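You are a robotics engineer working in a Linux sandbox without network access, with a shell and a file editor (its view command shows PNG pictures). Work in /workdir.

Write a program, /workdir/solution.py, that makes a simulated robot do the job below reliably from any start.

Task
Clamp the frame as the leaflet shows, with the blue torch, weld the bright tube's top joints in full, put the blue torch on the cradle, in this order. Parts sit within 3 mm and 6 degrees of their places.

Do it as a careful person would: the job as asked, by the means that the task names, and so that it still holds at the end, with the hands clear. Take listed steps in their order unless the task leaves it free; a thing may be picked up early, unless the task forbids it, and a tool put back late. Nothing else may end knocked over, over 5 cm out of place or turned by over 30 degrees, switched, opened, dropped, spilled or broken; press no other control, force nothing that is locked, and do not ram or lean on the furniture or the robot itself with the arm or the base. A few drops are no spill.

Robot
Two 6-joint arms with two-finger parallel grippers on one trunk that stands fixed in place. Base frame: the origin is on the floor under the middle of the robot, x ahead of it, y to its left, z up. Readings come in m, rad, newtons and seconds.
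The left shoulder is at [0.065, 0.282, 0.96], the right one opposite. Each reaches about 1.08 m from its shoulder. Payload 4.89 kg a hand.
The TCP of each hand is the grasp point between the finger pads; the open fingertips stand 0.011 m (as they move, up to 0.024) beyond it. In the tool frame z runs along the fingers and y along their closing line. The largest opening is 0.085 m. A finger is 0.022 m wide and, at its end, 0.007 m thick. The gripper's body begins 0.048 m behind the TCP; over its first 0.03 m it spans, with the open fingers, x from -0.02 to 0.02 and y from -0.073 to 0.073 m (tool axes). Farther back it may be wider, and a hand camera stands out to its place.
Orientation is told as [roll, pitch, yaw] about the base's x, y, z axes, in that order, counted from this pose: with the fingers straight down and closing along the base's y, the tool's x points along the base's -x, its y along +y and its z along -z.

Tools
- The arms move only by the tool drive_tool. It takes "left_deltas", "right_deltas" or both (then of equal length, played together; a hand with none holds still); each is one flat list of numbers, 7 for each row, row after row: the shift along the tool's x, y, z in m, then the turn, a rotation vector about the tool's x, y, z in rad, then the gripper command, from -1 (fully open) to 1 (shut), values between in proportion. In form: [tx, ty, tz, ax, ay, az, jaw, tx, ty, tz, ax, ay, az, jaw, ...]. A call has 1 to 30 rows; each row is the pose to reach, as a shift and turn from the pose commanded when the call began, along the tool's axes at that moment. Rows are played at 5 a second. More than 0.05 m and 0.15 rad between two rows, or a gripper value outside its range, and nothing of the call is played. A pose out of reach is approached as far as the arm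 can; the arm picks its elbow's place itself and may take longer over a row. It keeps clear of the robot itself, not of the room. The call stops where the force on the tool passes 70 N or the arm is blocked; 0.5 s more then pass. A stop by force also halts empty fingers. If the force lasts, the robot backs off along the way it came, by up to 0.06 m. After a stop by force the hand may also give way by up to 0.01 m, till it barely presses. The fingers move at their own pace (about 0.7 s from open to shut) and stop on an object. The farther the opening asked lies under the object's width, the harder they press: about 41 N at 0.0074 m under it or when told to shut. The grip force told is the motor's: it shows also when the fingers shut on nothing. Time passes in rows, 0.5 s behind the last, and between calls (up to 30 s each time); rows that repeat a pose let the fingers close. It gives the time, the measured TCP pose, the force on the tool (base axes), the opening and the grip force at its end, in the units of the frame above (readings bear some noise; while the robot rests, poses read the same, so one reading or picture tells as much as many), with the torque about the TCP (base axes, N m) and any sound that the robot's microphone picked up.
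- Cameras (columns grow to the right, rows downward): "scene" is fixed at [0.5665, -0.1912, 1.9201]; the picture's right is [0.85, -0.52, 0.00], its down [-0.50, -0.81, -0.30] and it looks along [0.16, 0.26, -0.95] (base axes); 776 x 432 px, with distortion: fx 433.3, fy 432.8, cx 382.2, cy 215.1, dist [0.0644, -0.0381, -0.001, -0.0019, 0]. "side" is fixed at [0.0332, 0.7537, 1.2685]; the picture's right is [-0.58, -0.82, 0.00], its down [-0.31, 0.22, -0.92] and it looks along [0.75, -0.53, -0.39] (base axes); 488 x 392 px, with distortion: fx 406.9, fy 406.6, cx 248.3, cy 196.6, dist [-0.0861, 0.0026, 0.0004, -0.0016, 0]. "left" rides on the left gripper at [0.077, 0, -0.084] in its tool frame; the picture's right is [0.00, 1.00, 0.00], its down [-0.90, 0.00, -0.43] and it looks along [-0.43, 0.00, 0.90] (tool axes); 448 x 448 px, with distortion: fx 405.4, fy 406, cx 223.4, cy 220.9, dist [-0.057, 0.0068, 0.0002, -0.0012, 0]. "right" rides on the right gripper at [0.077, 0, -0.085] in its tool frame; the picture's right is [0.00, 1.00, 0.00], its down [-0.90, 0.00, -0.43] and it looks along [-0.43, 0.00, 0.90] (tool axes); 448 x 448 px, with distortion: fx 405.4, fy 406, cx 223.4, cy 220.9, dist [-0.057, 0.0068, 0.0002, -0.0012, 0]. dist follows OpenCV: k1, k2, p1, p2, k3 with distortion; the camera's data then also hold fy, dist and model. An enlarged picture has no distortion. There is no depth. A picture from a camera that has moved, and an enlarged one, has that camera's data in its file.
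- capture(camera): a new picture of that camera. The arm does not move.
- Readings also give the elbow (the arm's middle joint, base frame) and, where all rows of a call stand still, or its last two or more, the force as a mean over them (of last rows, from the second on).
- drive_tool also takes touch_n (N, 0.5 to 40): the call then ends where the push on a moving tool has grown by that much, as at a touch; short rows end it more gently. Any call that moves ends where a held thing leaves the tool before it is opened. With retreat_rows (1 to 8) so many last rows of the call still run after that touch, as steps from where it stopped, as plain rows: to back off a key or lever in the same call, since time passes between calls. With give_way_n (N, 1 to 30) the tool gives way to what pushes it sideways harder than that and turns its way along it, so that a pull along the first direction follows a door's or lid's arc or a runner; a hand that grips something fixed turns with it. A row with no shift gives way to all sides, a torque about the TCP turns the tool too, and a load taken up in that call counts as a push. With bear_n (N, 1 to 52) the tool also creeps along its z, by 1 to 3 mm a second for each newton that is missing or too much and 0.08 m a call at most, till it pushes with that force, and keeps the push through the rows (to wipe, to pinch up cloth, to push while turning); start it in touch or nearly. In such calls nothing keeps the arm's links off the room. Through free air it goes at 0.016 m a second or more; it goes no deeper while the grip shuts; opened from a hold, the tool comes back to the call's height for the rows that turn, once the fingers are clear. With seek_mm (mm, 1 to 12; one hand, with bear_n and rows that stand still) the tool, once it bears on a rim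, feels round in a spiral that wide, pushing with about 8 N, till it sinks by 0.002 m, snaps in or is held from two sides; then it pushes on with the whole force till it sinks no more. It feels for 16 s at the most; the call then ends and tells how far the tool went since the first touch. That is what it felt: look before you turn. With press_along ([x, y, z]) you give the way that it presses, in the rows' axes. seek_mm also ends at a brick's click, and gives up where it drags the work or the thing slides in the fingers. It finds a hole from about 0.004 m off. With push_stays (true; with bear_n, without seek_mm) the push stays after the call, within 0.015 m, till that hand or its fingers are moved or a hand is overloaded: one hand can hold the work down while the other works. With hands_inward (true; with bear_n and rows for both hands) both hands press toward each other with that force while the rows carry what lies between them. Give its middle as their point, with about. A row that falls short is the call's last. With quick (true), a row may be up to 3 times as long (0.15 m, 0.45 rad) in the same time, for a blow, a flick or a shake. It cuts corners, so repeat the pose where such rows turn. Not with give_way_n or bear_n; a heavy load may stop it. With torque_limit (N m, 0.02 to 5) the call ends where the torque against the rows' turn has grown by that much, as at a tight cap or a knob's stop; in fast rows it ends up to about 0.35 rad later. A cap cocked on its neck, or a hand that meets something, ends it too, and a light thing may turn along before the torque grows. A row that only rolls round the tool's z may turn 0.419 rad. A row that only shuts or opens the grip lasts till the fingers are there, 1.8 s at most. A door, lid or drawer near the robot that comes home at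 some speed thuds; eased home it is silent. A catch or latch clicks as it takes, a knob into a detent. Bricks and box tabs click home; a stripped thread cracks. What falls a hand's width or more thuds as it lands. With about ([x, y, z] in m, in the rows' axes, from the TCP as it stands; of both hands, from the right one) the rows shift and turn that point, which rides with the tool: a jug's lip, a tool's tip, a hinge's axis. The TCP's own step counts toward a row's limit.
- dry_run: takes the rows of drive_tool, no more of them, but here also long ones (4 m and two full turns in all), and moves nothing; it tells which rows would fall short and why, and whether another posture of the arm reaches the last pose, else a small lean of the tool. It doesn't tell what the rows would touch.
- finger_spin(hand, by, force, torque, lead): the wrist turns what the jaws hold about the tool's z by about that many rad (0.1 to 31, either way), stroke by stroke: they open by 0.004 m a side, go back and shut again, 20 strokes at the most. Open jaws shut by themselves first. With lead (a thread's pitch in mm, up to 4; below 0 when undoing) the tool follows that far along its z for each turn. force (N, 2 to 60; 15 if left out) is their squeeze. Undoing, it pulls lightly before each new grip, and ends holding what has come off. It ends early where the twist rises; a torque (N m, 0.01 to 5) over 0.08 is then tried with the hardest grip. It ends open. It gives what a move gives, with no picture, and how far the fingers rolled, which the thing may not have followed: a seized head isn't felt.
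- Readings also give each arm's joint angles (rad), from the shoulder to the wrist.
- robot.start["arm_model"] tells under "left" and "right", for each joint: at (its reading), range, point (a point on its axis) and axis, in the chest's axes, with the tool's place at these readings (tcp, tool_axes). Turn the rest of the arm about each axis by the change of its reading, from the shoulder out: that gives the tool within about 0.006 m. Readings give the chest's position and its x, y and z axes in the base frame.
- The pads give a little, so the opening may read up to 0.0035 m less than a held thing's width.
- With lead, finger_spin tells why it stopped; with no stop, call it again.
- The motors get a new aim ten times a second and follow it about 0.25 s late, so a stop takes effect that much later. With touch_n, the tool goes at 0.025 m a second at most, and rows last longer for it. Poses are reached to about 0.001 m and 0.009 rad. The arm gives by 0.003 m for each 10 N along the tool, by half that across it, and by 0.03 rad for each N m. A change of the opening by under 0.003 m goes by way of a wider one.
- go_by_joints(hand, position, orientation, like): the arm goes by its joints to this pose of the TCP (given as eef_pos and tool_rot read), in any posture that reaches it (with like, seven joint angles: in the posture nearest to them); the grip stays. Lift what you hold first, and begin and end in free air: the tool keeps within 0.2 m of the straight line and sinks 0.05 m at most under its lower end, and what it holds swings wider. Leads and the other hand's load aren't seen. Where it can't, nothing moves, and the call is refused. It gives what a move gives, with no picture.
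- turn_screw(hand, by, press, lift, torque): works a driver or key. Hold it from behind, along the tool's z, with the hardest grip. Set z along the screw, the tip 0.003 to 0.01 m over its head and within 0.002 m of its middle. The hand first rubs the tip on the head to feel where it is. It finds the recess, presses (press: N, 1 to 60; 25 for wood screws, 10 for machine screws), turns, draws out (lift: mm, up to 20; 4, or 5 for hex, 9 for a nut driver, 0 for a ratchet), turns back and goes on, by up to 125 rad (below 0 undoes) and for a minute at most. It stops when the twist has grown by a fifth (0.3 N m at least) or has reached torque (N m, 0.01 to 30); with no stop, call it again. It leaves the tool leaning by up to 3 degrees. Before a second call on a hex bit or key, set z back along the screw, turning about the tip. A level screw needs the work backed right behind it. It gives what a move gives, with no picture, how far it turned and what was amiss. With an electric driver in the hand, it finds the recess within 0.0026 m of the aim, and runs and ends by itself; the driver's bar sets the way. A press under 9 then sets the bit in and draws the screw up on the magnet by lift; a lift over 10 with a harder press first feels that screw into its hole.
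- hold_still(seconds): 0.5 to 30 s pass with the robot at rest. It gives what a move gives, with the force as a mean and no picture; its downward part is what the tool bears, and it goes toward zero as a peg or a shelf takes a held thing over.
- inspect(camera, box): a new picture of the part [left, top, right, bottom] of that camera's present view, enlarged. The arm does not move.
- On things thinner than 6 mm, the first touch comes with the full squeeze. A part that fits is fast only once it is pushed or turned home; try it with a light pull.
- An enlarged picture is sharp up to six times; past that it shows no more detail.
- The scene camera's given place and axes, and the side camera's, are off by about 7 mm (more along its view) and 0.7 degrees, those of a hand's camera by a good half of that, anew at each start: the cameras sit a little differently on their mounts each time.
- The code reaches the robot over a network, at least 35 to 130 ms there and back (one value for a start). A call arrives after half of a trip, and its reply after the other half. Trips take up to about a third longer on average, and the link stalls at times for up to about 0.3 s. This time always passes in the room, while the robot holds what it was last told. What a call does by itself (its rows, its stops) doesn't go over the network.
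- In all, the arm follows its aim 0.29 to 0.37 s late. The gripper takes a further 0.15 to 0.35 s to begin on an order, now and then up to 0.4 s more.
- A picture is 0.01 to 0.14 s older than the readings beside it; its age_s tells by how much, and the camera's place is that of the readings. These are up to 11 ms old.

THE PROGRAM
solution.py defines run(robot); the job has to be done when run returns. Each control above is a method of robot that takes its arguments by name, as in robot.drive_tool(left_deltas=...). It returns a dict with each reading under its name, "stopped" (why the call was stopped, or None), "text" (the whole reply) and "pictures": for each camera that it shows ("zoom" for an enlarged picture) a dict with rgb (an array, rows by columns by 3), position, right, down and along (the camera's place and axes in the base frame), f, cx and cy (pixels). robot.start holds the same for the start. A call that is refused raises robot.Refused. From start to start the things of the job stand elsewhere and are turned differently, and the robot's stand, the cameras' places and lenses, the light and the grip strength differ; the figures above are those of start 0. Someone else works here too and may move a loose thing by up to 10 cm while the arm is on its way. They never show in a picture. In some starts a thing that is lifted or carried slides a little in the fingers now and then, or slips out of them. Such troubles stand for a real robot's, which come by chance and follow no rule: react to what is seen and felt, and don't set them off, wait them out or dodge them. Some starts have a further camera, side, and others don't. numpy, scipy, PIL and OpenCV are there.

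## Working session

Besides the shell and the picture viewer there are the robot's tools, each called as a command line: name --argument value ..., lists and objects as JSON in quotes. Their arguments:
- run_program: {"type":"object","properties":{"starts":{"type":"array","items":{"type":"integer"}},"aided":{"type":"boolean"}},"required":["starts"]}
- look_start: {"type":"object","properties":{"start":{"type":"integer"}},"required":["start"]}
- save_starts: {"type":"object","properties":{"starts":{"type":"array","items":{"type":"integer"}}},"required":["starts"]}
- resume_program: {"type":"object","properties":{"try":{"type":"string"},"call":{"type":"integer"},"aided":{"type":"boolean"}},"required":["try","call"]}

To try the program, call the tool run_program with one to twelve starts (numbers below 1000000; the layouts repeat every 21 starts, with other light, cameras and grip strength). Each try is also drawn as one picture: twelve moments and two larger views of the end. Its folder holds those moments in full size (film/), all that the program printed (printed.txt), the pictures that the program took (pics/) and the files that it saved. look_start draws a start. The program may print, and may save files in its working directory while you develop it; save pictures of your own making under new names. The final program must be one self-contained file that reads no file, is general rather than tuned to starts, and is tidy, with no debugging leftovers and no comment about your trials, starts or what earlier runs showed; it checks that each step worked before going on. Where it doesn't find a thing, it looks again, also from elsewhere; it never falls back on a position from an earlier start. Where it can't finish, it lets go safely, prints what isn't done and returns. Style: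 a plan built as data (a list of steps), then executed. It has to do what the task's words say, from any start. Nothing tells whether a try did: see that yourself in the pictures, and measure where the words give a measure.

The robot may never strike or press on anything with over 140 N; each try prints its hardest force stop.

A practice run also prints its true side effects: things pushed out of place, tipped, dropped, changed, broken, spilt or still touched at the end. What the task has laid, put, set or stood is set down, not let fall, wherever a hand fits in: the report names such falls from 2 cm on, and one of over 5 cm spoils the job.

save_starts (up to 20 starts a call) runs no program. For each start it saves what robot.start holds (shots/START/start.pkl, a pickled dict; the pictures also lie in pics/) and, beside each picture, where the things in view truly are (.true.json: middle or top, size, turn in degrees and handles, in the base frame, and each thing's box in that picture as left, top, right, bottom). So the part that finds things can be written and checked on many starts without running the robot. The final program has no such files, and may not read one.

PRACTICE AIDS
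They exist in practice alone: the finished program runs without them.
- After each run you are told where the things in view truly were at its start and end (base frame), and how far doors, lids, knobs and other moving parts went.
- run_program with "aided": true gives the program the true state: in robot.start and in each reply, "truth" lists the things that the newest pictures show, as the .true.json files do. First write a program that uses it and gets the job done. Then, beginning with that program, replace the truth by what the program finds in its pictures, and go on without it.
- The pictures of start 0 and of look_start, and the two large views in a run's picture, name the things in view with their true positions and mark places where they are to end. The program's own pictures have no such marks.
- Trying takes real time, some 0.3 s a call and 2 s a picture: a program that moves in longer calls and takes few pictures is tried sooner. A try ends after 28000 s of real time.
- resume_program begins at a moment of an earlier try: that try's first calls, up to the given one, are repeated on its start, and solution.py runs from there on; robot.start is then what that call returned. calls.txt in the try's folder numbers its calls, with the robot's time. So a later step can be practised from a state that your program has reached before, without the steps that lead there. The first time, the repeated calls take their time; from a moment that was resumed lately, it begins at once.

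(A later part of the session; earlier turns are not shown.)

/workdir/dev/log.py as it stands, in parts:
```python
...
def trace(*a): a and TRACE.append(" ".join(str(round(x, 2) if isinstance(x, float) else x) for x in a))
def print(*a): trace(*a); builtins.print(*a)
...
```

```bash
cd /workdir && python3 - <<'E'
import re,glob,numpy as np
for d in sorted(glob.glob('runs/032_*')):
    r=[]
    for l in open(d+'/trace.txt'):
        m=re.match(r'\s+off aim (\w+) \[(.*?)\] \[(.*?)\] \[(.*?)\] ([\d.]+)',l)
        if m:
            a,s,f=(np.array(m[k].split(),float) for k in (2,3,4))
            if np.linalg.norm(f)<3: r.append(np.linalg.norm(a[:3]))
    r=np.array(r); print(d,len(r),(r>4).sum(),(r>7).sum(),(r>10).sum(),r.max().round(1))
E
grep -n "off aim right\|lowered\|==\|drive_tool" runs/032_start63/trace.txt | cut -c1-150 | head -60
```

```text
runs/032_start63 109 39 14 5 17.4
runs/032_start64 58 16 3 0 9.2
runs/032_start65 82 19 4 1 12.6
runs/032_start66 33 7 0 0 6.6
runs/032_start67 133 44 10 2 10.2
runs/032_start68 71 12 1 0 7.1
runs/032_start69 124 40 9 2 19.6
runs/032_start70 114 39 4 1 10.9
runs/032_start71 80 22 4 0 9.6
runs/032_start73 66 14 0 0 5.9
runs/032_start82 35 3 0 0 6.2
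runs/032_start83 95 19 0 0 6.9
1:== 0 find the fixture   call 0 view 0 t 0 real 0
11:   off aim right [ 1.64 -0.13  1.73 -0.07  0.24 -0.08] [-0.42 -1.12 -0.28 -0.12 -0.2   0.08] [ 0.4  0.2 -0.4] 46.0
12:   off aim right [-2.9   1.3   0.7  -0.17 -0.17 -0.17] [ 0.75 -0.69 -0.54  0.07  0.1   0.06] [ 1.  -0.7 -0.1] 66.8
15:== 1 seat the far left nest   call 29 view 16 t 67 real 109
32:   off aim right [ 1.14  0.88 -2.18  0.07  0.07  0.11] [-1.28  0.21 -0.05 -0.05 -0.02 -0.07] [-0.7  0.1  0.7] 127.2
35:  lowered True [-0.11 -0.08 -0.18] [ 0.78 -0.08  9.6 ] [-1.3 -0.8 -0.3] [-0.04, 0.01, -0.02]
38:  lowered True [-0.13 -0.2   0.05] [ 0.44 -0.43  0.47] [-1.1 -0.4  0.2] [-0.07, -0.05, -0.01]
40:== 2 seat the far right nest   call 63 view 28 t 146 real 292
41:   off aim right [ 2.3   4.6  -2.7   0.34  0.    0.11] [-1.44  0.68 -1.12  0.12  0.07  0.13] [-0.5  0.   0.1] 159.8
42:   off aim right [ 0.8   0.5  -1.7  -0.17 -0.17  0.11] [ 0.16  3.91 -3.    0.37  0.07  0.21] [-0.5  0.   0.7] 160.9
59:   off aim right [-2.42 -3.87  5.65 -0.24  0.31 -0.13] [ 0.72  4.27 -4.19  0.25 -0.05  0.29] [ 0.  -0.7 -0.7] 204.2
62:  lowered True [ 0.02 -0.06 -0.06] [ 1.59  0.5  11.14] [0. 1. 1.] [0.0, -0.02, -0.02]
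63:   off aim right [-1.57 -0.86  1.53 -0.16  0.31 -0.05] [-0.97  1.53 -0.25  0.07  0.17  0.2 ] [-1.1 -0.5  0.2] 213.6
66:  lowered True [-0.28 -0.01 -0.09] [0.04 0.29 0.13] [-0.2 -0.7  1.4] [-0.05, -0.02, 0.0]
68:== 3 seat the near left nest   call 100 view 40 t 224 real 396
71:   off aim right [ 3.9   4.1  -7.7   0.63 -0.4   0.  ] [-2.06  0.92  0.82 -0.04  0.38  0.16] [-0.4  0.1 -0.1] 237.0
78:   off aim right [-2.46 -1.23  5.43 -0.11  0.4  -0.19] [ 0.62  3.8  -4.59  0.4   0.1   0.16] [ 0.2 -0.1 -0.3] 242.9
81:   off aim right [ 1.4   2.9  -4.9   0.29 -0.17  0.23] [-1.84  2.93 -1.58  0.19  0.36 -0.18] [-0.1 -0.1  0.4] 252.2
88:   off aim right [ 0.61 -2.66  6.61 -0.41  0.19  0.28] [-0.87  4.97 -5.01  0.39  0.24 -0.02] [0.2 0.8 0.2] 280.1
92:  lowered True [-0.21  0.07  0.44] [-0.2  -0.26  0.62] [-0.1  0.2  0. ] [0.03, -0.04, -0.01]
94:== 4 seat the near right nest   call 129 view 50 t 290 real 490
96:   off aim right [ 6.4   1.6  -2.4   0.29 -0.11  0.  ] [-0.43  3.08 -0.4   0.1   0.38  0.17] [ 0.6 -0.5 -0.1] 300.1
110:   off aim right [-4.41  0.54  5.55 -0.38  0.31  0.2 ] [ 4.04  4.22 -2.11  0.3   0.3   0.17] [ 0.6 -0.5  1.4] 335.0
113:  lowered True [-0.12  0.29  0.11] [0.14 0.17 0.28] [-0.1 -0.8  0.6] [-0.08, 0.04, -0.02]
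115:== 5 lay the right beam in its nests   call 156 view 60 t 345 real 572
117:   off aim right [ 4.8   2.3  -5.    0.4  -0.23 -0.11] [0.97 4.56 1.79 0.04 0.51 0.31] [-0.5  0.1  0.1] 353.9
131:   off aim right [-3.33 -1.45  4.8  -0.08  0.38  0.16] [ 4.29  6.19 -1.74  0.32  0.35  0.23] [ 0.3 -0.9 -0.3] 390.3
134:  lowered True [-0.06  0.05  0.13] [1.32 0.29 0.33] [ 0.3  0.8 -2.1] [0.03, 0.0, -0.02]
137:== 6 lay the left beam in its nests   call 184 view 70 t 400 real 649
140:   off aim right [ 4.1   1.3  -4.3   0.29 -0.4   0.34] [1.98 5.15 1.63 0.26 0.62 0.34] [-0.2 -0.4 -0.2] 412.4
153:   off aim right [-2.84 -4.37  9.54 -0.39  0.44 -0.19] [ 4.81  6.09 -1.41  0.47  0.34  0.58] [0.4 0.4 0.7] 445.4
157:  lowered True [-0.01 -0.37  0.06] [ 0.07 -0.3   1.13] [-0.5 -0.8 -1.7] [0.03, -0.14, 0.01]
159:== 7 lay the bright tube in its saddles   call 213 view 80 t 459 real 755
161:   off aim right [ 2.7   2.7  -3.6   0.17 -0.11  0.  ] [2.89 2.96 5.26 0.19 0.64 0.45] [ 0.1 -0.7  0.9] 469.4
173:   off aim right [-5.76  1.34  3.77 -0.38  0.63 -0.53] [4.74 4.87 2.72 0.31 0.56 0.45] [-0.5 -0.6 -0.5] 505.1
176:  lowered True [-0.04 -0.18  0.41] [0.07 1.16 0.11] [ 0.  -0.8  1.1] [0.05, 0.01, 0.0]
178:== 8 check the frame   call 241 view 90 t 516 real 893
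180:   off aim right [ 3.9   4.9  -5.9   0.69 -0.69  0.41] [0.72 5.77 5.41 0.04 1.   0.08] [ 0.2 -0.3 -0.1] 527.3
184:== 9 shut the right clamp   call 246 view 93 t 527 real 920
186:   off aim right [ 1.26  1.25 -1.69  0.21 -0.15  0.12] [3.37 9.2  1.23 0.52 0.52 0.36] [ 0.  -0.1  0.1] 530.3
187:   off aim right [ -3.34 -12.71   7.81   0.08  -0.5    0.4 ] [ 4.24 10.09  0.05  0.67  0.42  0.45] [ 0.1 -0.4  1. ] 533.9
188:   off aim right [ 1.13 -5.15 -0.85  0.08 -0.6   0.33] [2.01 1.12 5.43 0.73 0.07 0.73] [-0.3 -0.4  0.7] 538.0
189:   off aim right [ 0.24  1.85 -0.51 -0.44  0.21 -0.38] [ 2.85 -2.47  4.79  0.78 -0.35  0.95] [0.8 3.1 6.4] 539.9
191:   [drive_tool t=546.6] heard: click
192:   off aim right [ 0.46 -5.23  0.39 -0.62  1.26  0.22] [ 2.85 -2.47  4.79  0.78 -0.35  0.95] [-19.1 -29.1   7. ] 546.6
194:   off aim right [ 0.26 -5.73  0.4  -1.31  1.49  0.23] [ 2.85 -2.47  4.79  0.78 -0.35  0.95] [ 0.1  0.4 -0.5] 549.1
195:   off aim right [-4.89  9.16  3.88  0.71  0.05 -0.51] [ 3.09 -6.48  5.01 -0.14  0.68  1.12] [0.5 0.4 0.2] 551.4
197:   off aim right [  7.     7.5  -14.1    0.52  -0.23  -0.23] [-0.42 -0.13  7.75  0.35  0.72  0.76] [0.3 0.1 0. ] 555.7
199:== 10 shut the left clamp   call 256 view 95 t 556 real 984
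200:   off aim right [ 2.2   3.1  -2.8  -0.17  0.   -0.17] [ 4.29  5.25 -2.14  0.72  0.56  0.6 ] [-0.5  0.6  1.3] 557.1
204:   [drive_tool t=575.0] heard: click
210:== 11 find the joints   call 267 view 97 t 583 real 1043
215:== 12 take the torch   call 272 view 100 t 592 real 1064
218:   off aim right [-3.24 -2.45  6.51 -0.02  0.62  0.37] [ 5.79  7.46 -4.09  0.59  0.56  0.48] [ 0.  -0.5  0.7] 599.9
219:   off aim right [ 1.86 -3.06  2.11  0.32 -1.   -0.62] [3.58 5.67 0.47 0.58 0.99 0.74] [ 0.2 -0.1  0.5] 603.1
222:   off aim right [-7.87 -7.59  1.83 -0.97 -0.82  0.7 ] [5.19 2.81 2.34 0.83 0.16 0.1 ] [0.5 0.9 0.5] 623.8
223:   off aim right [-3.54 -1.48  1.02 -0.48 -0.3   0.3 ] [-0.3  -2.53  3.55  0.15 -0.41  0.59] [-0.1  0.6 -0.6] 626.6
225:== 13 weld the left joint   call 287 view 106 t 633 real 1167
226:   off aim right [ 8.26  4.26  4.46  0.18 -0.11 -0.3 ] [-3.13 -4.4   4.97  0.04 -0.84  1.07] [ 1.   0.  -3.6] 638.5
230:   off aim right [ 1.67  0.82  1.11 -0.25 -0.11 -0.19] [ 2.55 -1.31  8.17  0.17 -0.91  0.86] [ 0.7 -0.7 -3.2] 653.0
```

```bash
cd /workdir; ls; wc -l src/*.py; cat build.sh; cat src/p1_geom.py src/p5_robot.py
```

```text
build.sh
dev
m1.png
m2.png
pics
runs
shots
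sol_026.py
solution.py
src
src_ctx4
src_ctx6
src_ctx7
src_ctx8
start0
tools_montage.py
   237 src/p1_geom.py
   174 src/p2_things.py
   483 src/p3_plan.py
   452 src/p4_vision.py
   107 src/p5_robot.py
    76 src/p6_move.py
   208 src/p7_survey.py
   204 src/p8_fit.py
    47 src/p8a_clamp.py
   196 src/p8b_weld.py
    47 src/p99_plan.py
  2231 total
#!/bin/bash
# usage: build.sh            -> final program (trace lines stripped)
#        build.sh files...   -> dev program
cd /workdir
if [ $# -eq 0 ]; then cat src/p[0-9]*_*.py | grep -vE '^ *trace\(' > solution.py; else cat src/p[0-9]*_*.py "$@" > solution.py; fi
python3 -c "import solution"
"""Clamp an H frame in its fixture, weld the tube's top joints and put the torch back.

Lengths are in mm and angles in degrees. A pose is a 4 x 4 matrix in the robot's base frame unless
said otherwise. The bench frame has its origin in the middle of the fixture plate's top, x toward the
leaflet and y along the plate. A box is a pose whose columns are scaled to its half sizes.
"""
import copy
import itertools
from dataclasses import dataclass

import cv2
import numpy as np
from numpy.linalg import inv, norm
from scipy import ndimage
from scipy.optimize import least_squares
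from scipy.spatial import ConvexHull
from scipy.spatial.transform import Rotation


class Setback(Exception):
    """An attempt at a step did not work."""


# ---------------------------------------------------------------------------------------- geometry

UP = np.array([0.0, 0.0, 1.0])
CORNERS = np.array(list(itertools.product((-1.0, 1.0), repeat=3)))
NEXT, LAST = [1, 2, 0], [2, 0, 1]


def cross(a, b):
    return a[..., NEXT] * b[..., LAST] - a[..., LAST] * b[..., NEXT]


def shift(x=0.0, y=0.0, z=0.0):
    pose = np.eye(4)
    pose[:3, 3] = x, y, z
    return pose


def turn(axis, degrees):
    pose = np.eye(4)
    pose[:3, :3] = Rotation.from_euler(axis, degrees, degrees=True).as_matrix()
    return pose


def twist(six):
    """The poses of shifts and rotation vectors."""
    six = np.asarray(six, float)
    pose = np.zeros(six.shape[:-1] + (4, 4))
    pose[..., :3, :3] = Rotation.from_rotvec(six[..., 3:], degrees=True).as_matrix()
    pose[..., :3, 3], pose[..., 3, 3] = six[..., :3], 1
    return pose


def untwist(pose):
    return np.r_[pose[:3, 3], Rotation.from_matrix(pose[:3, :3]).as_rotvec(degrees=True)]


def apart(a, b):
    """Distance and angle between two poses."""
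    six = untwist(inv(a) @ b)
    return norm(six[:3]), norm(six[3:])


def unit(vectors):
    return vectors / np.maximum(norm(vectors, axis=-1, keepdims=True), 1e-9)


def frame(origin, z, x):
    """Poses with the given z axis and their x axis as near to x as can be."""
    origin, z, x = np.broadcast_arrays(origin, unit(np.asarray(z, float)), np.asarray(x, float))
    y = unit(cross(z, x))
    pose = np.zeros(origin.shape[:-1] + (4, 4))
    pose[..., :3, :] = np.stack([cross(y, z), y, z, origin], axis=-1)
    pose[..., 3, 3] = 1
    return pose


def apply(pose, points):
    return np.asarray(points, float) @ pose[:3, :3].T + pose[:3, 3]


def straight(start, goal, step, angle=7.0):
    """Evenly spaced poses after start, up to goal."""
    six = untwist(inv(start) @ goal)
    count = int(np.ceil(max(norm(six[:3]) / step, norm(six[3:]) / angle, 1)))
    return [start @ twist(six * k / count) for k in range(1, count + 1)]


def box(x0, x1, y0, y1, z0, z1):
    centre = shift((x0 + x1) / 2, (y0 + y1) / 2, (z0 + z1) / 2)
    return centre @ np.diag([abs(x1 - x0) / 2, abs(y1 - y0) / 2, abs(z1 - z0) / 2, 1])


def rod(start, end, radius, extra=0.0):
    """Square boxes from start to end, reaching past both by extra."""
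    start, end = np.asarray(start, float), np.asarray(end, float)
    boxes = frame((start + end) / 2, end - start, np.array([0.001, 0.002, 1.0]))
    boxes[..., :3, :2] *= radius
    boxes[..., :3, 2] *= norm(end - start, axis=-1, keepdims=True) / 2 + extra
    return boxes


def grown(boxes, margin):
    boxes = boxes.copy()
    boxes[..., :3, :3] *= 1 + margin / norm(boxes[..., :3, :3], axis=-2, keepdims=True)
    return boxes


def separation(a, b):
    """The widest gap between pairs of boxes along any separating axis; below zero where they overlap."""
    half_a, half_b = norm(a[:, :3, :3], axis=1), norm(b[:, :3, :3], axis=1)
    axes_a = (a[:, :3, :3] / half_a[:, None]).transpose(0, 2, 1)
    turned = axes_a @ (b[:, :3, :3] / half_b[:, None])
    between, size = axes_a @ (b[:, :3, 3:] - a[:, :3, 3:]), np.abs(turned)
    half_a, half_b = half_a[:, :, None], half_b[:, None]
    faces_a = np.abs(between) - half_a - (size * half_b).sum(2, keepdims=True)
    faces_b = np.abs((turned * between).sum(1, keepdims=True)) - half_b - (size * half_a).sum(1, keepdims=True)
    edges = (np.abs(between[:, LAST] * turned[:, NEXT] - between[:, NEXT] * turned[:, LAST])
             - half_a[:, NEXT] * size[:, LAST] - half_a[:, LAST] * size[:, NEXT]
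             - half_b[..., NEXT] * size[..., LAST] - half_b[..., LAST] * size[..., NEXT])
    edges = np.where(size < 0.9999, edges / np.sqrt(np.maximum(1 - size ** 2, 1e-6)), -np.inf)
    return np.maximum(np.maximum(faces_a, faces_b), edges).max((1, 2))


def clearance(moving, fixed, enough=16.0):
    """For each set of moving boxes, its least separation from the fixed ones, up to enough."""
    centres, spans = moving[..., :3, 3], np.abs(moving[..., :3, :3]).sum(-1) + enough
    places, sizes = fixed[:, :3, 3], np.abs(fixed[:, :3, :3]).sum(-1)
    low, high = (centres - spans).min(1, keepdims=True), (centres + spans).max(1, keepdims=True)
    sets, others = np.nonzero(((low < places + sizes) & (high > places - sizes)).all(-1))
    pairs, members = np.nonzero((np.abs(centres[sets] - places[others, None]) < spans[sets] + sizes[others, None]).all(-1))
    least = np.full(len(moving), float(enough))
    np.minimum.at(least, sets[pairs], separation(moving[sets[pairs], members], fixed[others[pairs]]))
    return least


def inside(points, boxes):
    """For each box, which of the points lie in it."""
    local = inv(boxes)
    return np.abs(points @ local[:, :3, :3].transpose(0, 2, 1) + local[:, None, :3, 3]).max(-1) < 1


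def hidden(eye, points, boxes):
    """Which points have one of the boxes between them and the eye."""
    local = inv(boxes)
    origin = (local[:, :3, :3] @ eye + local[:, :3, 3])[:, None]
    rays = (points - eye) @ local[:, :3, :3].transpose(0, 2, 1) + 1e-12
    low, high = (-1 - origin) / rays, (1 - origin) / rays
    enter, leave = np.minimum(low, high).max(-1), np.maximum(low, high).min(-1)
    return ((enter < leave) & (enter < 1) & (leave > 0)).any(0)


class Shape:
    """A body made of convex pieces, with points along its edges for fitting it to pictures.

    Pieces for which no hue is given only hide the others. Edges that bend by less than crease show in outline alone.
    """

    def __init__(self, pieces, hues, crease, spacing=1.5):
        self.pieces, self.crease = [np.asarray(piece, float) for piece in pieces], np.cos(np.radians(crease))
        self.corners = np.concatenate(self.pieces)
        self.middle = (self.corners.min(0) + self.corners.max(0)) / 2
        self.radius = norm(self.corners - self.middle, axis=1).max()
        hulls = [ConvexHull(piece) for piece in self.pieces]
        self.planes = [np.unique(hull.equations.round(6), axis=0) for hull in hulls]
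        samples = []
        for hull, hue in zip(hulls, hues):
            for start, end, one, other in self._edges(hull):
                runs = int(np.ceil(norm(end - start) / (spacing * RUN)))
                for run in ((np.arange(runs * RUN) + 0.5) / (runs * RUN)).reshape(runs, RUN):
                    points, along = start + run[:, None] * (end - start), unit(end - start)
                    if not self._seamless(points.mean(0), along, one):
                        samples.append((points, along, one, other, norm(end - start) / runs, hue))
        self.runs, self.along, self.one, self.other, self.lengths, self.hues = map(np.array, zip(*samples))
        self.alike = (np.array(hues)[:, None] == self.hues).all(-1)

    @staticmethod
    def _edges(hull):
        for face, neighbours in enumerate(hull.neighbors):
            for neighbour in neighbours[neighbours > face]:
                one, other = hull.equations[[face, neighbour], :3]
                if one @ other < 0.999:
                    ends = np.intersect1d(hull.simplices[face], hull.simplices[neighbour])
                    yield *hull.points[ends], one, other

    def _seamless(self, point, along, normal):
        """Whether an edge is buried in the body or lies flush in a face."""
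        angles = np.radians(np.arange(5, 360, 10))[:, None]
        ring = point + 0.2 * (np.cos(angles) * normal + np.sin(angles) * cross(along, normal))
        inside = np.any([(ring @ p[:, :3].T + p[:, 3] < 0).all(1) for p in self.planes], axis=0).sum()
        return inside in (len(ring), len(ring) / 2)

    def _met(self, eye, points, until):
        """For each piece, whether the rays from the eye to the points meet it before that share of the way."""
        met = []
        for planes in self.planes:
            slope = (points - eye) @ planes[:, :3].T + 1e-12
            reach = -(planes[:, :3] @ eye + planes[:, 3]) / slope
            enter = np.where(slope < 0, reach, -np.inf).max(1)
            met.append(enter < np.minimum(np.where(slope > 0, reach, np.inf).min(1), until))
        return np.array(met)

    def visible(self, eye):
        """The runs of edge points seen from the eye, their outward ways and which are on the outline of their hue."""
        middles = self.runs.mean(1)
        sight = unit(eye - middles)
        one, other = (self.one * sight).sum(1) > 0, (self.other * sight).sum(1) > 0
        keep = np.nonzero((one != other) | (one & other & ((self.one * self.other).sum(1) < self.crease)))[0]
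        keep = keep[~self._met(eye, middles[keep] + 0.6 * sight[keep], 1).any(0)]
        outward = unit(cross(self.along[keep], sight[keep]))
        outward *= np.sign((outward * (self.one + self.other)[keep]).sum(1, keepdims=True) + 1e-9)
        behind = self._met(eye, middles[keep] + 0.4 * outward, np.inf)[:len(self.alike)]
        return keep, outward, ~(behind & self.alike[:, keep]).any(0)


RUN = 5  # edge points that are matched together


def prism(axis, start, end, section):
    """Corners of a section drawn along an axis; the section gives the other two axes in order."""
    return np.array([np.insert(np.array(corner, float), axis, at) for at in (start, end) for corner in section])


def rounded(width, height, radius, facets=3):
    """Corners of a centred rectangle with round corners."""
    return [(sx * (width / 2 - radius + radius * np.cos(a)), sy * (height / 2 - radius + radius * np.sin(a)))
            for sx in (-1, 1) for sy in (-1, 1) for a in np.linspace(0, np.pi / 2, facets + 1)]


def cone(start, end, first, last, sides=12):
    """Corners of a round piece that tapers from one radius to another."""
    axes = frame(np.zeros(3), np.subtract(end, start), np.array([0.3, 1.0, 0.2]))
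    angles = np.linspace(0, 2 * np.pi, sides, endpoint=False)[:, None]
    ring = np.cos(angles) * axes[:3, 0] + np.sin(angles) * axes[:3, 1]
    return np.concatenate([start + first * ring, end + last * ring])


# ------------------------------------------------------------------------------------------- robot

ROWS = 30      # the most that a call takes


class Arms:
    """The robot's arms, in mm and degrees.

    Rows count from the pose last commanded. A free tool hangs a little off that pose, and this sag is made up for;
    so a hand's aim, where the tool is meant to be, is the commanded pose with the sag.
    """

    def __init__(self, robot):
        self.robot, self.readings = robot, robot.start
        self.aims = {hand: self.tool(hand) for hand in HANDS}
        self.sags = {hand: np.eye(4) for hand in HANDS}
        self.asked = {hand: FULL_OPENING for hand in HANDS}
        self.clicks = 0

    def tool(self, hand):
        pose = shift(*1000 * np.array(self.readings[hand + "_eef_pos"]))
        pose[:3, :3] = Rotation.from_euler("xyz", self.readings[hand + "_tool_rot"]).as_matrix() * (-1, 1, -1)
        return pose

    def shoulder(self, hand):
        return 1000 * np.add(self.readings["chest position"], self.robot.start["arm_model"][hand]["point"][0])

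    def force(self, hand):
        return np.array(self.readings[hand + "_ft_force"])

    def opening(self, hand):
        return 1000 * self.readings[hand + "_opening"]

    def drive(self, tracks, **options):
        """Play a pose for each row and hand. Tells whether a touch ended it; any other stop is a setback."""
        while any(tracks.values()):
            count = min(self._rows_for_a_call(hand, track) for hand, track in tracks.items())
            rows = {hand + "_deltas": [float(value) for pose in track[:count] for value in self._row(hand, pose)]
                    for hand, track in tracks.items()}
            self.readings = self.robot.drive_tool(**rows, **options)
            self.clicks += (self.readings.get("heard") or "").count("click")
            stop = self.readings["stopped"] or ("out of reach" in self.readings["text"] and "out of reach")
            for hand, track in tracks.items():
                self._follow(hand, None if stop else track[count - 1])
            if stop and "as much as was asked" in stop:
                return True
            if stop:
                raise Setback(stop)
            tracks = {hand: track[count:] for hand, track in tracks.items()}
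        return False

    def _rows_for_a_call(self, hand, track):
        """Rows give their turn from the call's start, so a call stays under half a turn."""
        return len(list(itertools.takewhile(lambda pose: apart(self.aims[hand], pose)[1] < 165, track[:ROWS])))

    def _row(self, hand, pose):
        six = untwist(self.sags[hand] @ inv(self.aims[hand]) @ pose @ inv(self.sags[hand]))
        return *six[:3] / 1000, *np.radians(six[3:]), 1 - 2 * self.asked[hand] / FULL_OPENING

    def _follow(self, hand, aim):
        """Note a hand's new aim; after a stop there is none, and the commanded pose is the measured one."""
        if aim is None:
            self.aims[hand], self.sags[hand] = self.tool(hand), np.eye(4)
            return
        free = norm(self.force(hand)[:2]) < 2.5 and self.force(hand)[2] < 2
        trace(*(("   off aim", hand, untwist(inv(aim) @ self.tool(hand)), untwist(self.sags[hand]), self.force(hand), self.readings["t"]) if apart(aim, self.tool(hand))[0] > OFF_AIM else ()))
        more = twist(0.7 * free * untwist(inv(aim) @ self.tool(hand)))
        self.aims[hand], self.sags[hand] = aim @ more, self.sags[hand] @ more

    def glide(self, hand, stops, step=15.0, **options):
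        """Go through poses in straight lines, pausing at each."""
        legs = [straight(a, b, step, step / 3) for a, b in zip([self.aims[hand], *stops], stops)]
        return self.drive({hand: [pose for leg in legs for pose in leg + leg[-1:]]}, **options)

    def grip(self, hand, opening):
        self.asked[hand] = float(np.clip(opening, 0, FULL_OPENING))
        self.drive({hand: [self.aims[hand]] * 3})


class Cameras:
    """The hands' cameras and the one overhead, with their mounts as far as they are calibrated."""

    def __init__(self, robot, arms):
        self.robot, self.arms = robot, arms
        self.lenses = {name: robot.start["pictures"][name] for name in (*HANDS, "scene")}
        given = {name: frame(1000 * np.array(lens["position"]), lens["along"], lens["right"])
                 for name, lens in self.lenses.items()}
        self.mounts = {name: inv(self.carrier(name)) @ pose for name, pose in given.items()}

    def carrier(self, name):
        return self.arms.tool(name) if name in HANDS else np.eye(4)

    def view(self, name, body, points=None, margin=0.0):
        """A new picture, enlarged so that it just holds the points with a margin round them."""
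        lens, pose = self.lenses[name], self.carrier(name) @ self.mounts[name]
        size = np.array(np.shape(lens["rgb"])[1::-1])
        middle, half = size / 2, size / 2
        if points is not None:
            local = apply(inv(pose), points)
            depths = np.maximum(local[:, 2:], 20)
            pixels = lens["f"] * local[:, :2] / depths + (lens["cx"], lens["cy"])
            half = size * np.clip(((np.ptp(pixels, axis=0) / 2 + margin * lens["f"] / depths.mean()) / size).max(), 1 / 12, 0.5)
            middle = np.clip((pixels.min(0) + pixels.max(0)) / 2, half, size - half)
        window = np.r_[middle - half, middle + half].round().astype(int).tolist()
        return View(self.robot.inspect(camera=name, box=window)["pictures"]["zoom"], pose, body)
```

```bash
cd /workdir; cat src/p6_move.py
```

```text
# ------------------------------------------------------------------------------- moving and looking

class Mover:
    """Moves the hands through the cell, clear of all that is known to be in it, and points their cameras."""

    def __init__(self, robot):
        self.arms = Arms(robot)
        self.cameras = Cameras(robot, self.arms)
        self.cell = Cell({hand: self.arms.shoulder(hand) for hand in HANDS})
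        self.loads = dict.fromkeys(HANDS)

    def riding(self, hand):
        """The boxes of a hand and of its load, in the tool frame."""
        boxes, load = hand_boxes(np.clip(self.arms.opening(hand), 0, FULL_OPENING)), self.loads[hand]
        return boxes if load is None else np.concatenate([boxes, load.boxes()])

    def limb(self, hand):
        tool = self.arms.tool(hand)
        return np.concatenate([tool @ self.riding(hand), self.cell.posture(hand, tool).boxes()])

    def obstacles(self, hand, but=None):
        return np.concatenate([self.cell.obstacles(but), grown(self.limb(OTHER[hand]), 4)])

    def try_travel(self, hand, goal):
        """Go to a tool pose by a free way, if there is one."""
        cell, start, load = self.cell, self.arms.aims[hand], self.loads[hand]
        boxes, obstacles = self.riding(hand), self.obstacles(hand)
        way_out, way_in = ([end, *(cell.way_out(hand, end, boxes, obstacles, or_stay=True) or [])] for end in (start, goal))
        way = cell.route(hand, way_out[-1], way_in[-1], boxes, obstacles, load and load.pose)
        if way is None:
            return False
        self.arms.glide(hand, way_out[1:])
        track = []
        for a, b in zip(way, way[1:]):
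            roomy = cell.room(hand, cell.leg(hand, a, b, 20), boxes, obstacles, -5).min() > 11
            leg = cell.leg(hand, a, b, 22 if not roomy else 32 if load else 44)
            track += [*leg, leg[-1], leg[-1]]
        self.arms.drive({hand: track[:-1]})
        self.arms.glide(hand, way_in[-2::-1] if way_in[1:] else [], 10)
        return True

    def travel(self, hand, goal):
        if not self.try_travel(hand, goal):
            raise Setback(f"no free way for the {hand} hand")

    def parking(self, hand):
        return frame(self.cell.shoulders[hand] + (340, SIDE[hand] * 130, 90), -UP, (-1, 0, 0))

    def park(self, *hands):
        """Take hands out of the way of the work and of the camera overhead; tells whether any had to move."""
        away = [hand for hand in hands if apart(self.arms.aims[hand], self.parking(hand))[0] > 10]
        for hand in [hand for hand in away if not self.try_travel(hand, self.parking(hand))]:
            self.travel(hand, self.parking(hand))
        return bool(away)

    def view(self, camera, points=None, margin=0.0):
        tools = {hand: self.arms.tool(hand) for hand in HANDS}
        body = [np.concatenate([tool @ hand_boxes(self.arms.opening(hand)), self.cell.posture(hand, tool).boxes()])
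                for hand, tool in tools.items()]
        return self.cameras.view(camera, np.concatenate(body), points, margin)

    def vantage(self, hand, points, distances, earlier=(), but=None, roll=None):
        """Bring a hand's camera to where it sees the points from another side than the earlier views did."""
        mount, target, start = self.cameras.mounts[hand], points.mean(0), self.arms.aims[hand]
        blockers = np.concatenate([self.cell.obstacles(but), self.limb(OTHER[hand])])
        blockers = blockers[~inside(points, blockers).any(1)]
        tools, costs = self.cell.viewpoints(hand, mount, points, distances, self.riding(hand), self.obstacles(hand), blockers)
        for view in earlier:
            cosines = unit((tools @ mount)[:, :3, 3] - target) @ unit(view.eye - target)
            costs += np.maximum(45 - np.degrees(np.arccos(cosines.clip(-1, 1))), 0) / 7
        rolls = self.cell.posture(hand, tools).roll
        costs += norm(tools[:, :3, 3] - start[:3, 3], axis=1) / 500
        costs += np.abs(rolls - self.cell.posture(hand, start).roll) / 200 if roll is None else np.abs(rolls - roll) / 20
        return any(self.try_travel(hand, tool) for tool in tools[np.argsort(costs)[:6]])
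```

```bash
cd /workdir; cat src/p8b_weld.py src/p8a_clamp.py src/p99_plan.py
```

```text
# ------------------------------------------------------------------------------------------ welding

TRAVEL_STEP = 1.24      # the nozzle's way in a row of 0.2 s
RUN_IN, RUN_OUT = 2.2, 3.8      # how far the arc goes before and after a bare stretch
CLEAR, TOUCHING, PRESSED = 25.0, -3.0, -15.0        # heights of the fingertips' aim over the trigger
CLICK_DELAY = 0.4       # in rows, from the fingertips' touch to the click
GIVE = 5.3      # by how much the torch yields to a finger that clicks it


class Welder(Clamper):
    """Works the torch: one hand holds it and the other clicks its trigger."""

    def __init__(self, robot):
        super().__init__(robot)
        self.begun = set()      # the joints on which an arc has been struck

    def holder(self):
        return next((hand for hand in HANDS if self.loads[hand]), None)

    def burning(self):
        return self.arms.clicks % 2 == 1

    def find_joints(self):
        """See where the tube lies along its length, in which it has some play between the beams."""
        tube = next(part for part in self.cell.fitted if part.kind is TUBE)
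        self.park(*HANDS)
        for close in (False, True):
            views = self.close_views(tube, "left") if close else [self.view("scene", tube.corners(), 25)]
            found = fit(views, TUBE.shape, tube.pose, self.blockers(tube), (1.5, 1, 0.5, 1, 1, 1), tube.pose, (2, 1.5, 1, 0.8))
            trace("  joints", round(found.support, 2), untwist(inv(tube.pose) @ found.pose), found.spread)
            if found.support > 0.5 and apart(found.pose, tube.pose)[0] < 3.5:
                self.cell.tube_offset = (inv(self.cell.bench) @ found.pose)[1, 3]
                return
        raise Setback("the tube is not seen in its saddles")

    def loose_torch(self):
        self.survey()
        torch = next((part for part in self.cell.loose if part.kind is TORCH), None)
        if torch is None:
            raise Setback("the torch is not in sight")
        self.examine(torch)
        return torch

    def take_torch(self):
        """Lift the torch off its cradle; from here on each click switches it."""
        if not self.holder():
            torch = self.loose_torch()
            self.arms.clicks = 0
            if apart(torch.pose, self.cell.cradle)[0] < 6:
                self.cell.cradle = torch.pose
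            self.lift_torch(torch)

    def lift_torch(self, torch):
        transfer = self.cell.torch_transfer(torch)
        if transfer is None:
            raise Setback("no hand can take the torch")
        trace("  torch transfer", transfer.hand, transfer.cost, untwist(transfer.grasp), untwist(inv(transfer.lying) @ transfer.source))
        self.pick(torch, transfer)

    def held_torch(self):
        """The hand that holds the torch, switched off; a torch that lies loose is taken up first."""
        if not self.holder():
            self.lift_torch(self.loose_torch())
        hand = self.holder()
        if self.burning():
            self.switch_off(hand, self.take_aim(hand, -1)[1])
        return hand

    def weld(self, side):
        """Weld a joint, and then whatever stretch of it the pictures show to be bare."""
        hand = self.held_torch()
        for _ in range(4):
            bare, brown = self.see_joint(hand, side) if side in self.begun else ([(-JOINT_HALF, JOINT_HALF)], False)
            if brown and not bare:
                print("Not done: a sound weld; part of this bead is dull brown, which no further pass mends")
            if not bare:
                return
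            self.lay_bead(hand, side, bare[0][0] - RUN_IN, bare[0][1] + RUN_OUT)
        raise Setback("the joint is not covered")

    def take_aim(self, hand, side):
        """Hold the torch over a joint, measure its nozzle and bring the other hand over the trigger.

        Tells the nozzle's stance, the pressing hand's pose on the torch and how the torch looks from its own hand.
        """
        cell, other, load = self.cell, OTHER[hand], self.loads[hand]
        for measured in (False, True):
            _, stance, press = cell.weld_way(hand, load.pose, side)
            if stance is None:
                self.hang_up(hand)
                raise Setback("the joint is out of reach as the torch is held")
            self.park(other)
            torch = cell.torch_over(side, stance, -JOINT_HALF, AIMING_HEIGHT)
            self.travel(hand, torch @ inv(load.pose))
            if not measured:
                look = self.measure_nozzle(hand)
        self.arms.grip(other, 0)
        self.travel(other, torch @ shift(z=CLEAR) @ press)
        return stance, press, look

    def measure_nozzle(self, hand):
        other, load = OTHER[hand], self.loads[hand]
        look = self.view(hand)
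        self.measure_load(hand, True)
        tool = self.arms.tool(hand)
        nozzle = apply(tool @ load.pose, NOZZLE_CORNERS)
        views = [self.view(other, nozzle, 12)]
        if self.vantage(other, nozzle, (190, 240, 300), views):
            views.append(self.view(other, nozzle, 12))
        found = fit([look, *views], TORCH.shape, tool @ load.pose, self.blockers(), (1.5, 0.7, 1.5, 0.5, 0.7, 0.5), tool, (2, 1.5, 1, 0.8))
        trace("  nozzle", len(views), round(found.support, 2), untwist(inv(tool @ load.pose @ NOZZLE) @ found.pose @ NOZZLE))
        if found.support < 0.5:
            raise Setback("the nozzle is not seen clearly")
        load.pose = inv(tool) @ found.pose
        return look

    def both_rows(self, hand, press, torches, fingers):
        """Rows for the two hands from the torch's poses and the fingertips' heights over its trigger."""
        torches = [torch @ shift(z=GIVE * (finger <= PRESSED)) for torch, finger in zip(torches, fingers)]
        return {hand: [torch @ inv(self.loads[hand].pose) for torch in torches],
                OTHER[hand]: [torch @ shift(z=finger) @ press for torch, finger in zip(torches, fingers)]}

    def lay_bead(self, hand, side, start, end):
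        """Click the torch on, travel from start to end along a joint, click it off and lift it, all in one call."""
        cell, arms, load = self.cell, self.arms, self.loads[hand]
        stance, press, look = self.take_aim(hand, side)
        count = max(round((end - start) / TRAVEL_STEP), 5)
        places = (start + end) / 2 + (np.arange(count + 6) - count / 2 - CLICK_DELAY) * TRAVEL_STEP
        heights = STANDOFF + np.r_[np.zeros(count + 4), 10, AIMING_HEIGHT - STANDOFF]
        torches = [cell.torch_over(side, stance, *place) for place in zip(places, heights)]
        click = [TOUCHING, PRESSED, PRESSED, TOUCHING]
        descent = straight(cell.torch_over(side, stance, -JOINT_HALF, AIMING_HEIGHT), torches[0], 6)
        arms.drive(self.both_rows(hand, press, descent + torches[:1] * 2, [CLEAR] * (len(descent) + 2)))
        slid = turn_in_pads(look, self.view(hand), TORCH.shape, arms.tool(hand), load.pose)
        trace("  slid", slid)
        if abs(slid) > 2:
            arms.drive(self.both_rows(hand, press, descent[::-1], [CLEAR] * len(descent)))
            raise Setback("the torch has slid in the fingers")
        if abs(slid) > 0.7:
            load.pose = turn("y", slid) @ load.pose
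        arms.drive(self.both_rows(hand, press, torches[:1] * 6, np.linspace(CLEAR, TOUCHING, 6)))
        trace("  start", apply(inv(cell.bench @ joint_frame(side)) @ arms.tool(hand) @ self.loads[hand].pose, NOZZLE[:3, 3]), places[0], untwist(stance), arms.force(OTHER[hand]))
        self.begun.add(side)
        arms.drive(self.both_rows(hand, press, torches[1:], (click + [2] * (count - 4) + click + [6, CLEAR])[1:]))
        trace("  passed", arms.clicks, turn_in_pads(look, self.view(hand), TORCH.shape, arms.tool(hand), load.pose))
        self.switch_off(hand, press)

    def switch_off(self, hand, press):
        for depth in (PRESSED, PRESSED - 4, PRESSED - 8):
            if self.burning():
                torch = self.arms.aims[hand] @ self.loads[hand].pose
                self.arms.drive(self.both_rows(hand, press, [torch] * 7, [10, TOUCHING, depth, depth, TOUCHING, 10, CLEAR]))
        if self.burning():
            raise Setback("the torch does not click off")

    def see_joint(self, hand, side):
        """Draw the torch back, and judge the bead on a joint through the other hand's camera."""
        other, joint = OTHER[hand], self.cell.bench @ joint_frame(side)
        self.park(other)
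        back = -unit((self.arms.aims[hand] @ self.loads[hand].pose)[:3, 0] * (1, 1, 0))
        any(self.try_travel(hand, shift(*80 * back + rise * UP) @ self.arms.aims[hand]) for rise in (20, 60, 100))
        points, views = apply(joint, list(itertools.product((-14, 14), (-5, 5), (0.5,)))), []
        while len(views) < 3 and self.vantage(other, points, (200, 250, 300), views):
            views.append(self.view(other, points, 14))
            if views[-1].shows(points, self.limb(hand)).all():
                trace("  bead", side, judge_bead(views[-1], joint), views[-1].number)
                return judge_bead(views[-1], joint)
        raise Setback("no camera gets to see the joint")

    def hang_up(self, hand):
        """Lay the torch on its cradle and let go of it."""
        cell, load = self.cell, self.loads[hand]
        self.park(OTHER[hand])
        for target in (TORCH.rocked(cell.cradle, skew) for skew in SQUARE + SLIGHT):
            if self.hover(hand, target):
                return self.put(hand, target, True)
        raise Setback("the cradle is out of reach as the torch is held")

    def put_torch_back(self):
        for _ in range(3):
            if self.holder() or self.burning():
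                self.hang_up(self.held_torch())
            torch = self.loose_torch()
            trace("  torch on cradle", untwist(inv(self.cell.cradle) @ torch.pose))
            if np.all(np.less(apart(torch.pose, self.cell.cradle), (4, 6))):
                self.park(*HANDS)
                return
            self.lift_torch(torch)
        raise Setback("the torch does not get to its place")

    def let_go(self):
        if self.holder():
            self.hang_up(self.held_torch())
        self.park(*HANDS)


# ------------------------------------------------------------------------------------------- clamps

class Clamper(Fitter):
    """Shuts the toggle clamps."""

    def see_lever(self, side):
        """Measure how far a lever leans by the middle of its red handle, from overhead or else from close by."""
        cell, leans = self.cell, np.arange(LEVER_SHUT - 8, LEVER_OPEN + 8, 0.5)
        swing = np.array([apply(cell.bench @ lever_pose(side, lean), LEVER_HANDLE) for lean in leans])
        self.park(*HANDS)
        for camera in ("scene", *HANDS):
            if camera == "scene" or self.vantage(camera, swing[::10], (300, 360)):
                view = self.view(camera, swing, 45)
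                scale = view.pixel_size(swing.mean(0))
                for pixels in patches(view.image, RED)[:3]:
                    misses = norm(view.project(swing) - pixels.mean(0), axis=1) * scale
                    trace("   lever", side, camera, len(pixels) * scale ** 2, misses.min(), leans[misses.argmin()])
                    if len(pixels) * scale ** 2 > 120 and misses.min() < 7:
                        cell.levers[side] = leans[misses.argmin()]
                        return cell.levers[side]
        raise Setback("the lever is not in sight")

    def clamp(self, side):
        """Take a lever by its handle and swing it over till it is seen to stay upright; it clicks as it latches."""
        cell, arms, clicks = self.cell, self.arms, self.arms.clicks
        for _ in range(3):
            lean = self.see_lever(side)
            if lean < LEVER_SHUT + (12 if arms.clicks > clicks else 4):
                cell.levers[side] = LEVER_SHUT
                return
            way = cell.lever_way(side)
            if way is None:
                raise Setback("no hand can swing the lever")
            hand, grasp, way_in = way
            self.approach(hand, LEVER_OPENING, way_in)
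            arms.grip(hand, 0)
            trace("  lever grip", hand, untwist(grasp), arms.opening(hand), arms.force(hand))
            try:
                swing = [cell.bench @ lever_pose(side, passing) @ grasp for passing in np.linspace(lean, LEVER_SHUT - 2.5, 28)]
                arms.drive({hand: swing[1:] + swing[-1:] * 2}, touch_n=40)
                trace("  swung", arms.force(hand), arms.clicks)
            finally:
                cell.levers[side] = -untwist(inv(cell.bench @ lever_pose(side, 0)) @ arms.tool(hand) @ inv(grasp))[3]
                arms.grip(hand, LEVER_OPENING)
        raise Setback("the clamp does not stay shut")


# -------------------------------------------------------------------------------------------- plan

LOADING = [
    ("seat the far left nest", Fitter.seat, NEST, shift(75, 75)),
    ("seat the far right nest", Fitter.seat, NEST, shift(75, -75)),
    ("seat the near left nest", Fitter.seat, NEST, shift(-75, 75) @ turn("z", 180)),
    ("seat the near right nest", Fitter.seat, NEST, shift(-75, -75) @ turn("z", 180)),
    ("lay the right beam in its nests", Fitter.seat, BEAM, shift(0, -75, 18.5)),
    ("lay the left beam in its nests", Fitter.seat, BEAM, shift(0, 75, 18.5)),
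    ("lay the bright tube in its saddles", Fitter.seat, TUBE, shift(TUBE_X, 0, 18.5) @ turn("z", 90)),
]
PLAN = [
    ("find the fixture", Surveyor.find_fixture),
    *LOADING,
    ("check the frame", Fitter.check_frame, [step[2:] for step in LOADING]),
    ("shut the right clamp", Clamper.clamp, -1),
    ("shut the left clamp", Clamper.clamp, 1),
    ("find the joints", Welder.find_joints),
    ("take the torch", Welder.take_torch),
    ("weld the left joint", Welder.weld, 1),
    ("weld the right joint", Welder.weld, -1),
    ("lay the torch on its cradle", Welder.put_torch_back),
]
ATTEMPTS = 6


def carry_out(job, title, action, *arguments):
    """Try a step till it works; tells whether it did."""
    for _ in range(ATTEMPTS):
        try:
            job.free_hands()
            action(job, *arguments)
            return True
        except (Setback, job.arms.robot.Refused) as setback:
            print(f"{title}: {setback}")
    return False


def run(robot):
    job = Welder(robot)
    for number, step in enumerate(PLAN):
        if not carry_out(job, *step):
            carry_out(job, "let go", Welder.let_go)
            print("Not done: " + "; ".join(title for title, *_ in PLAN[number:]))
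            return
```

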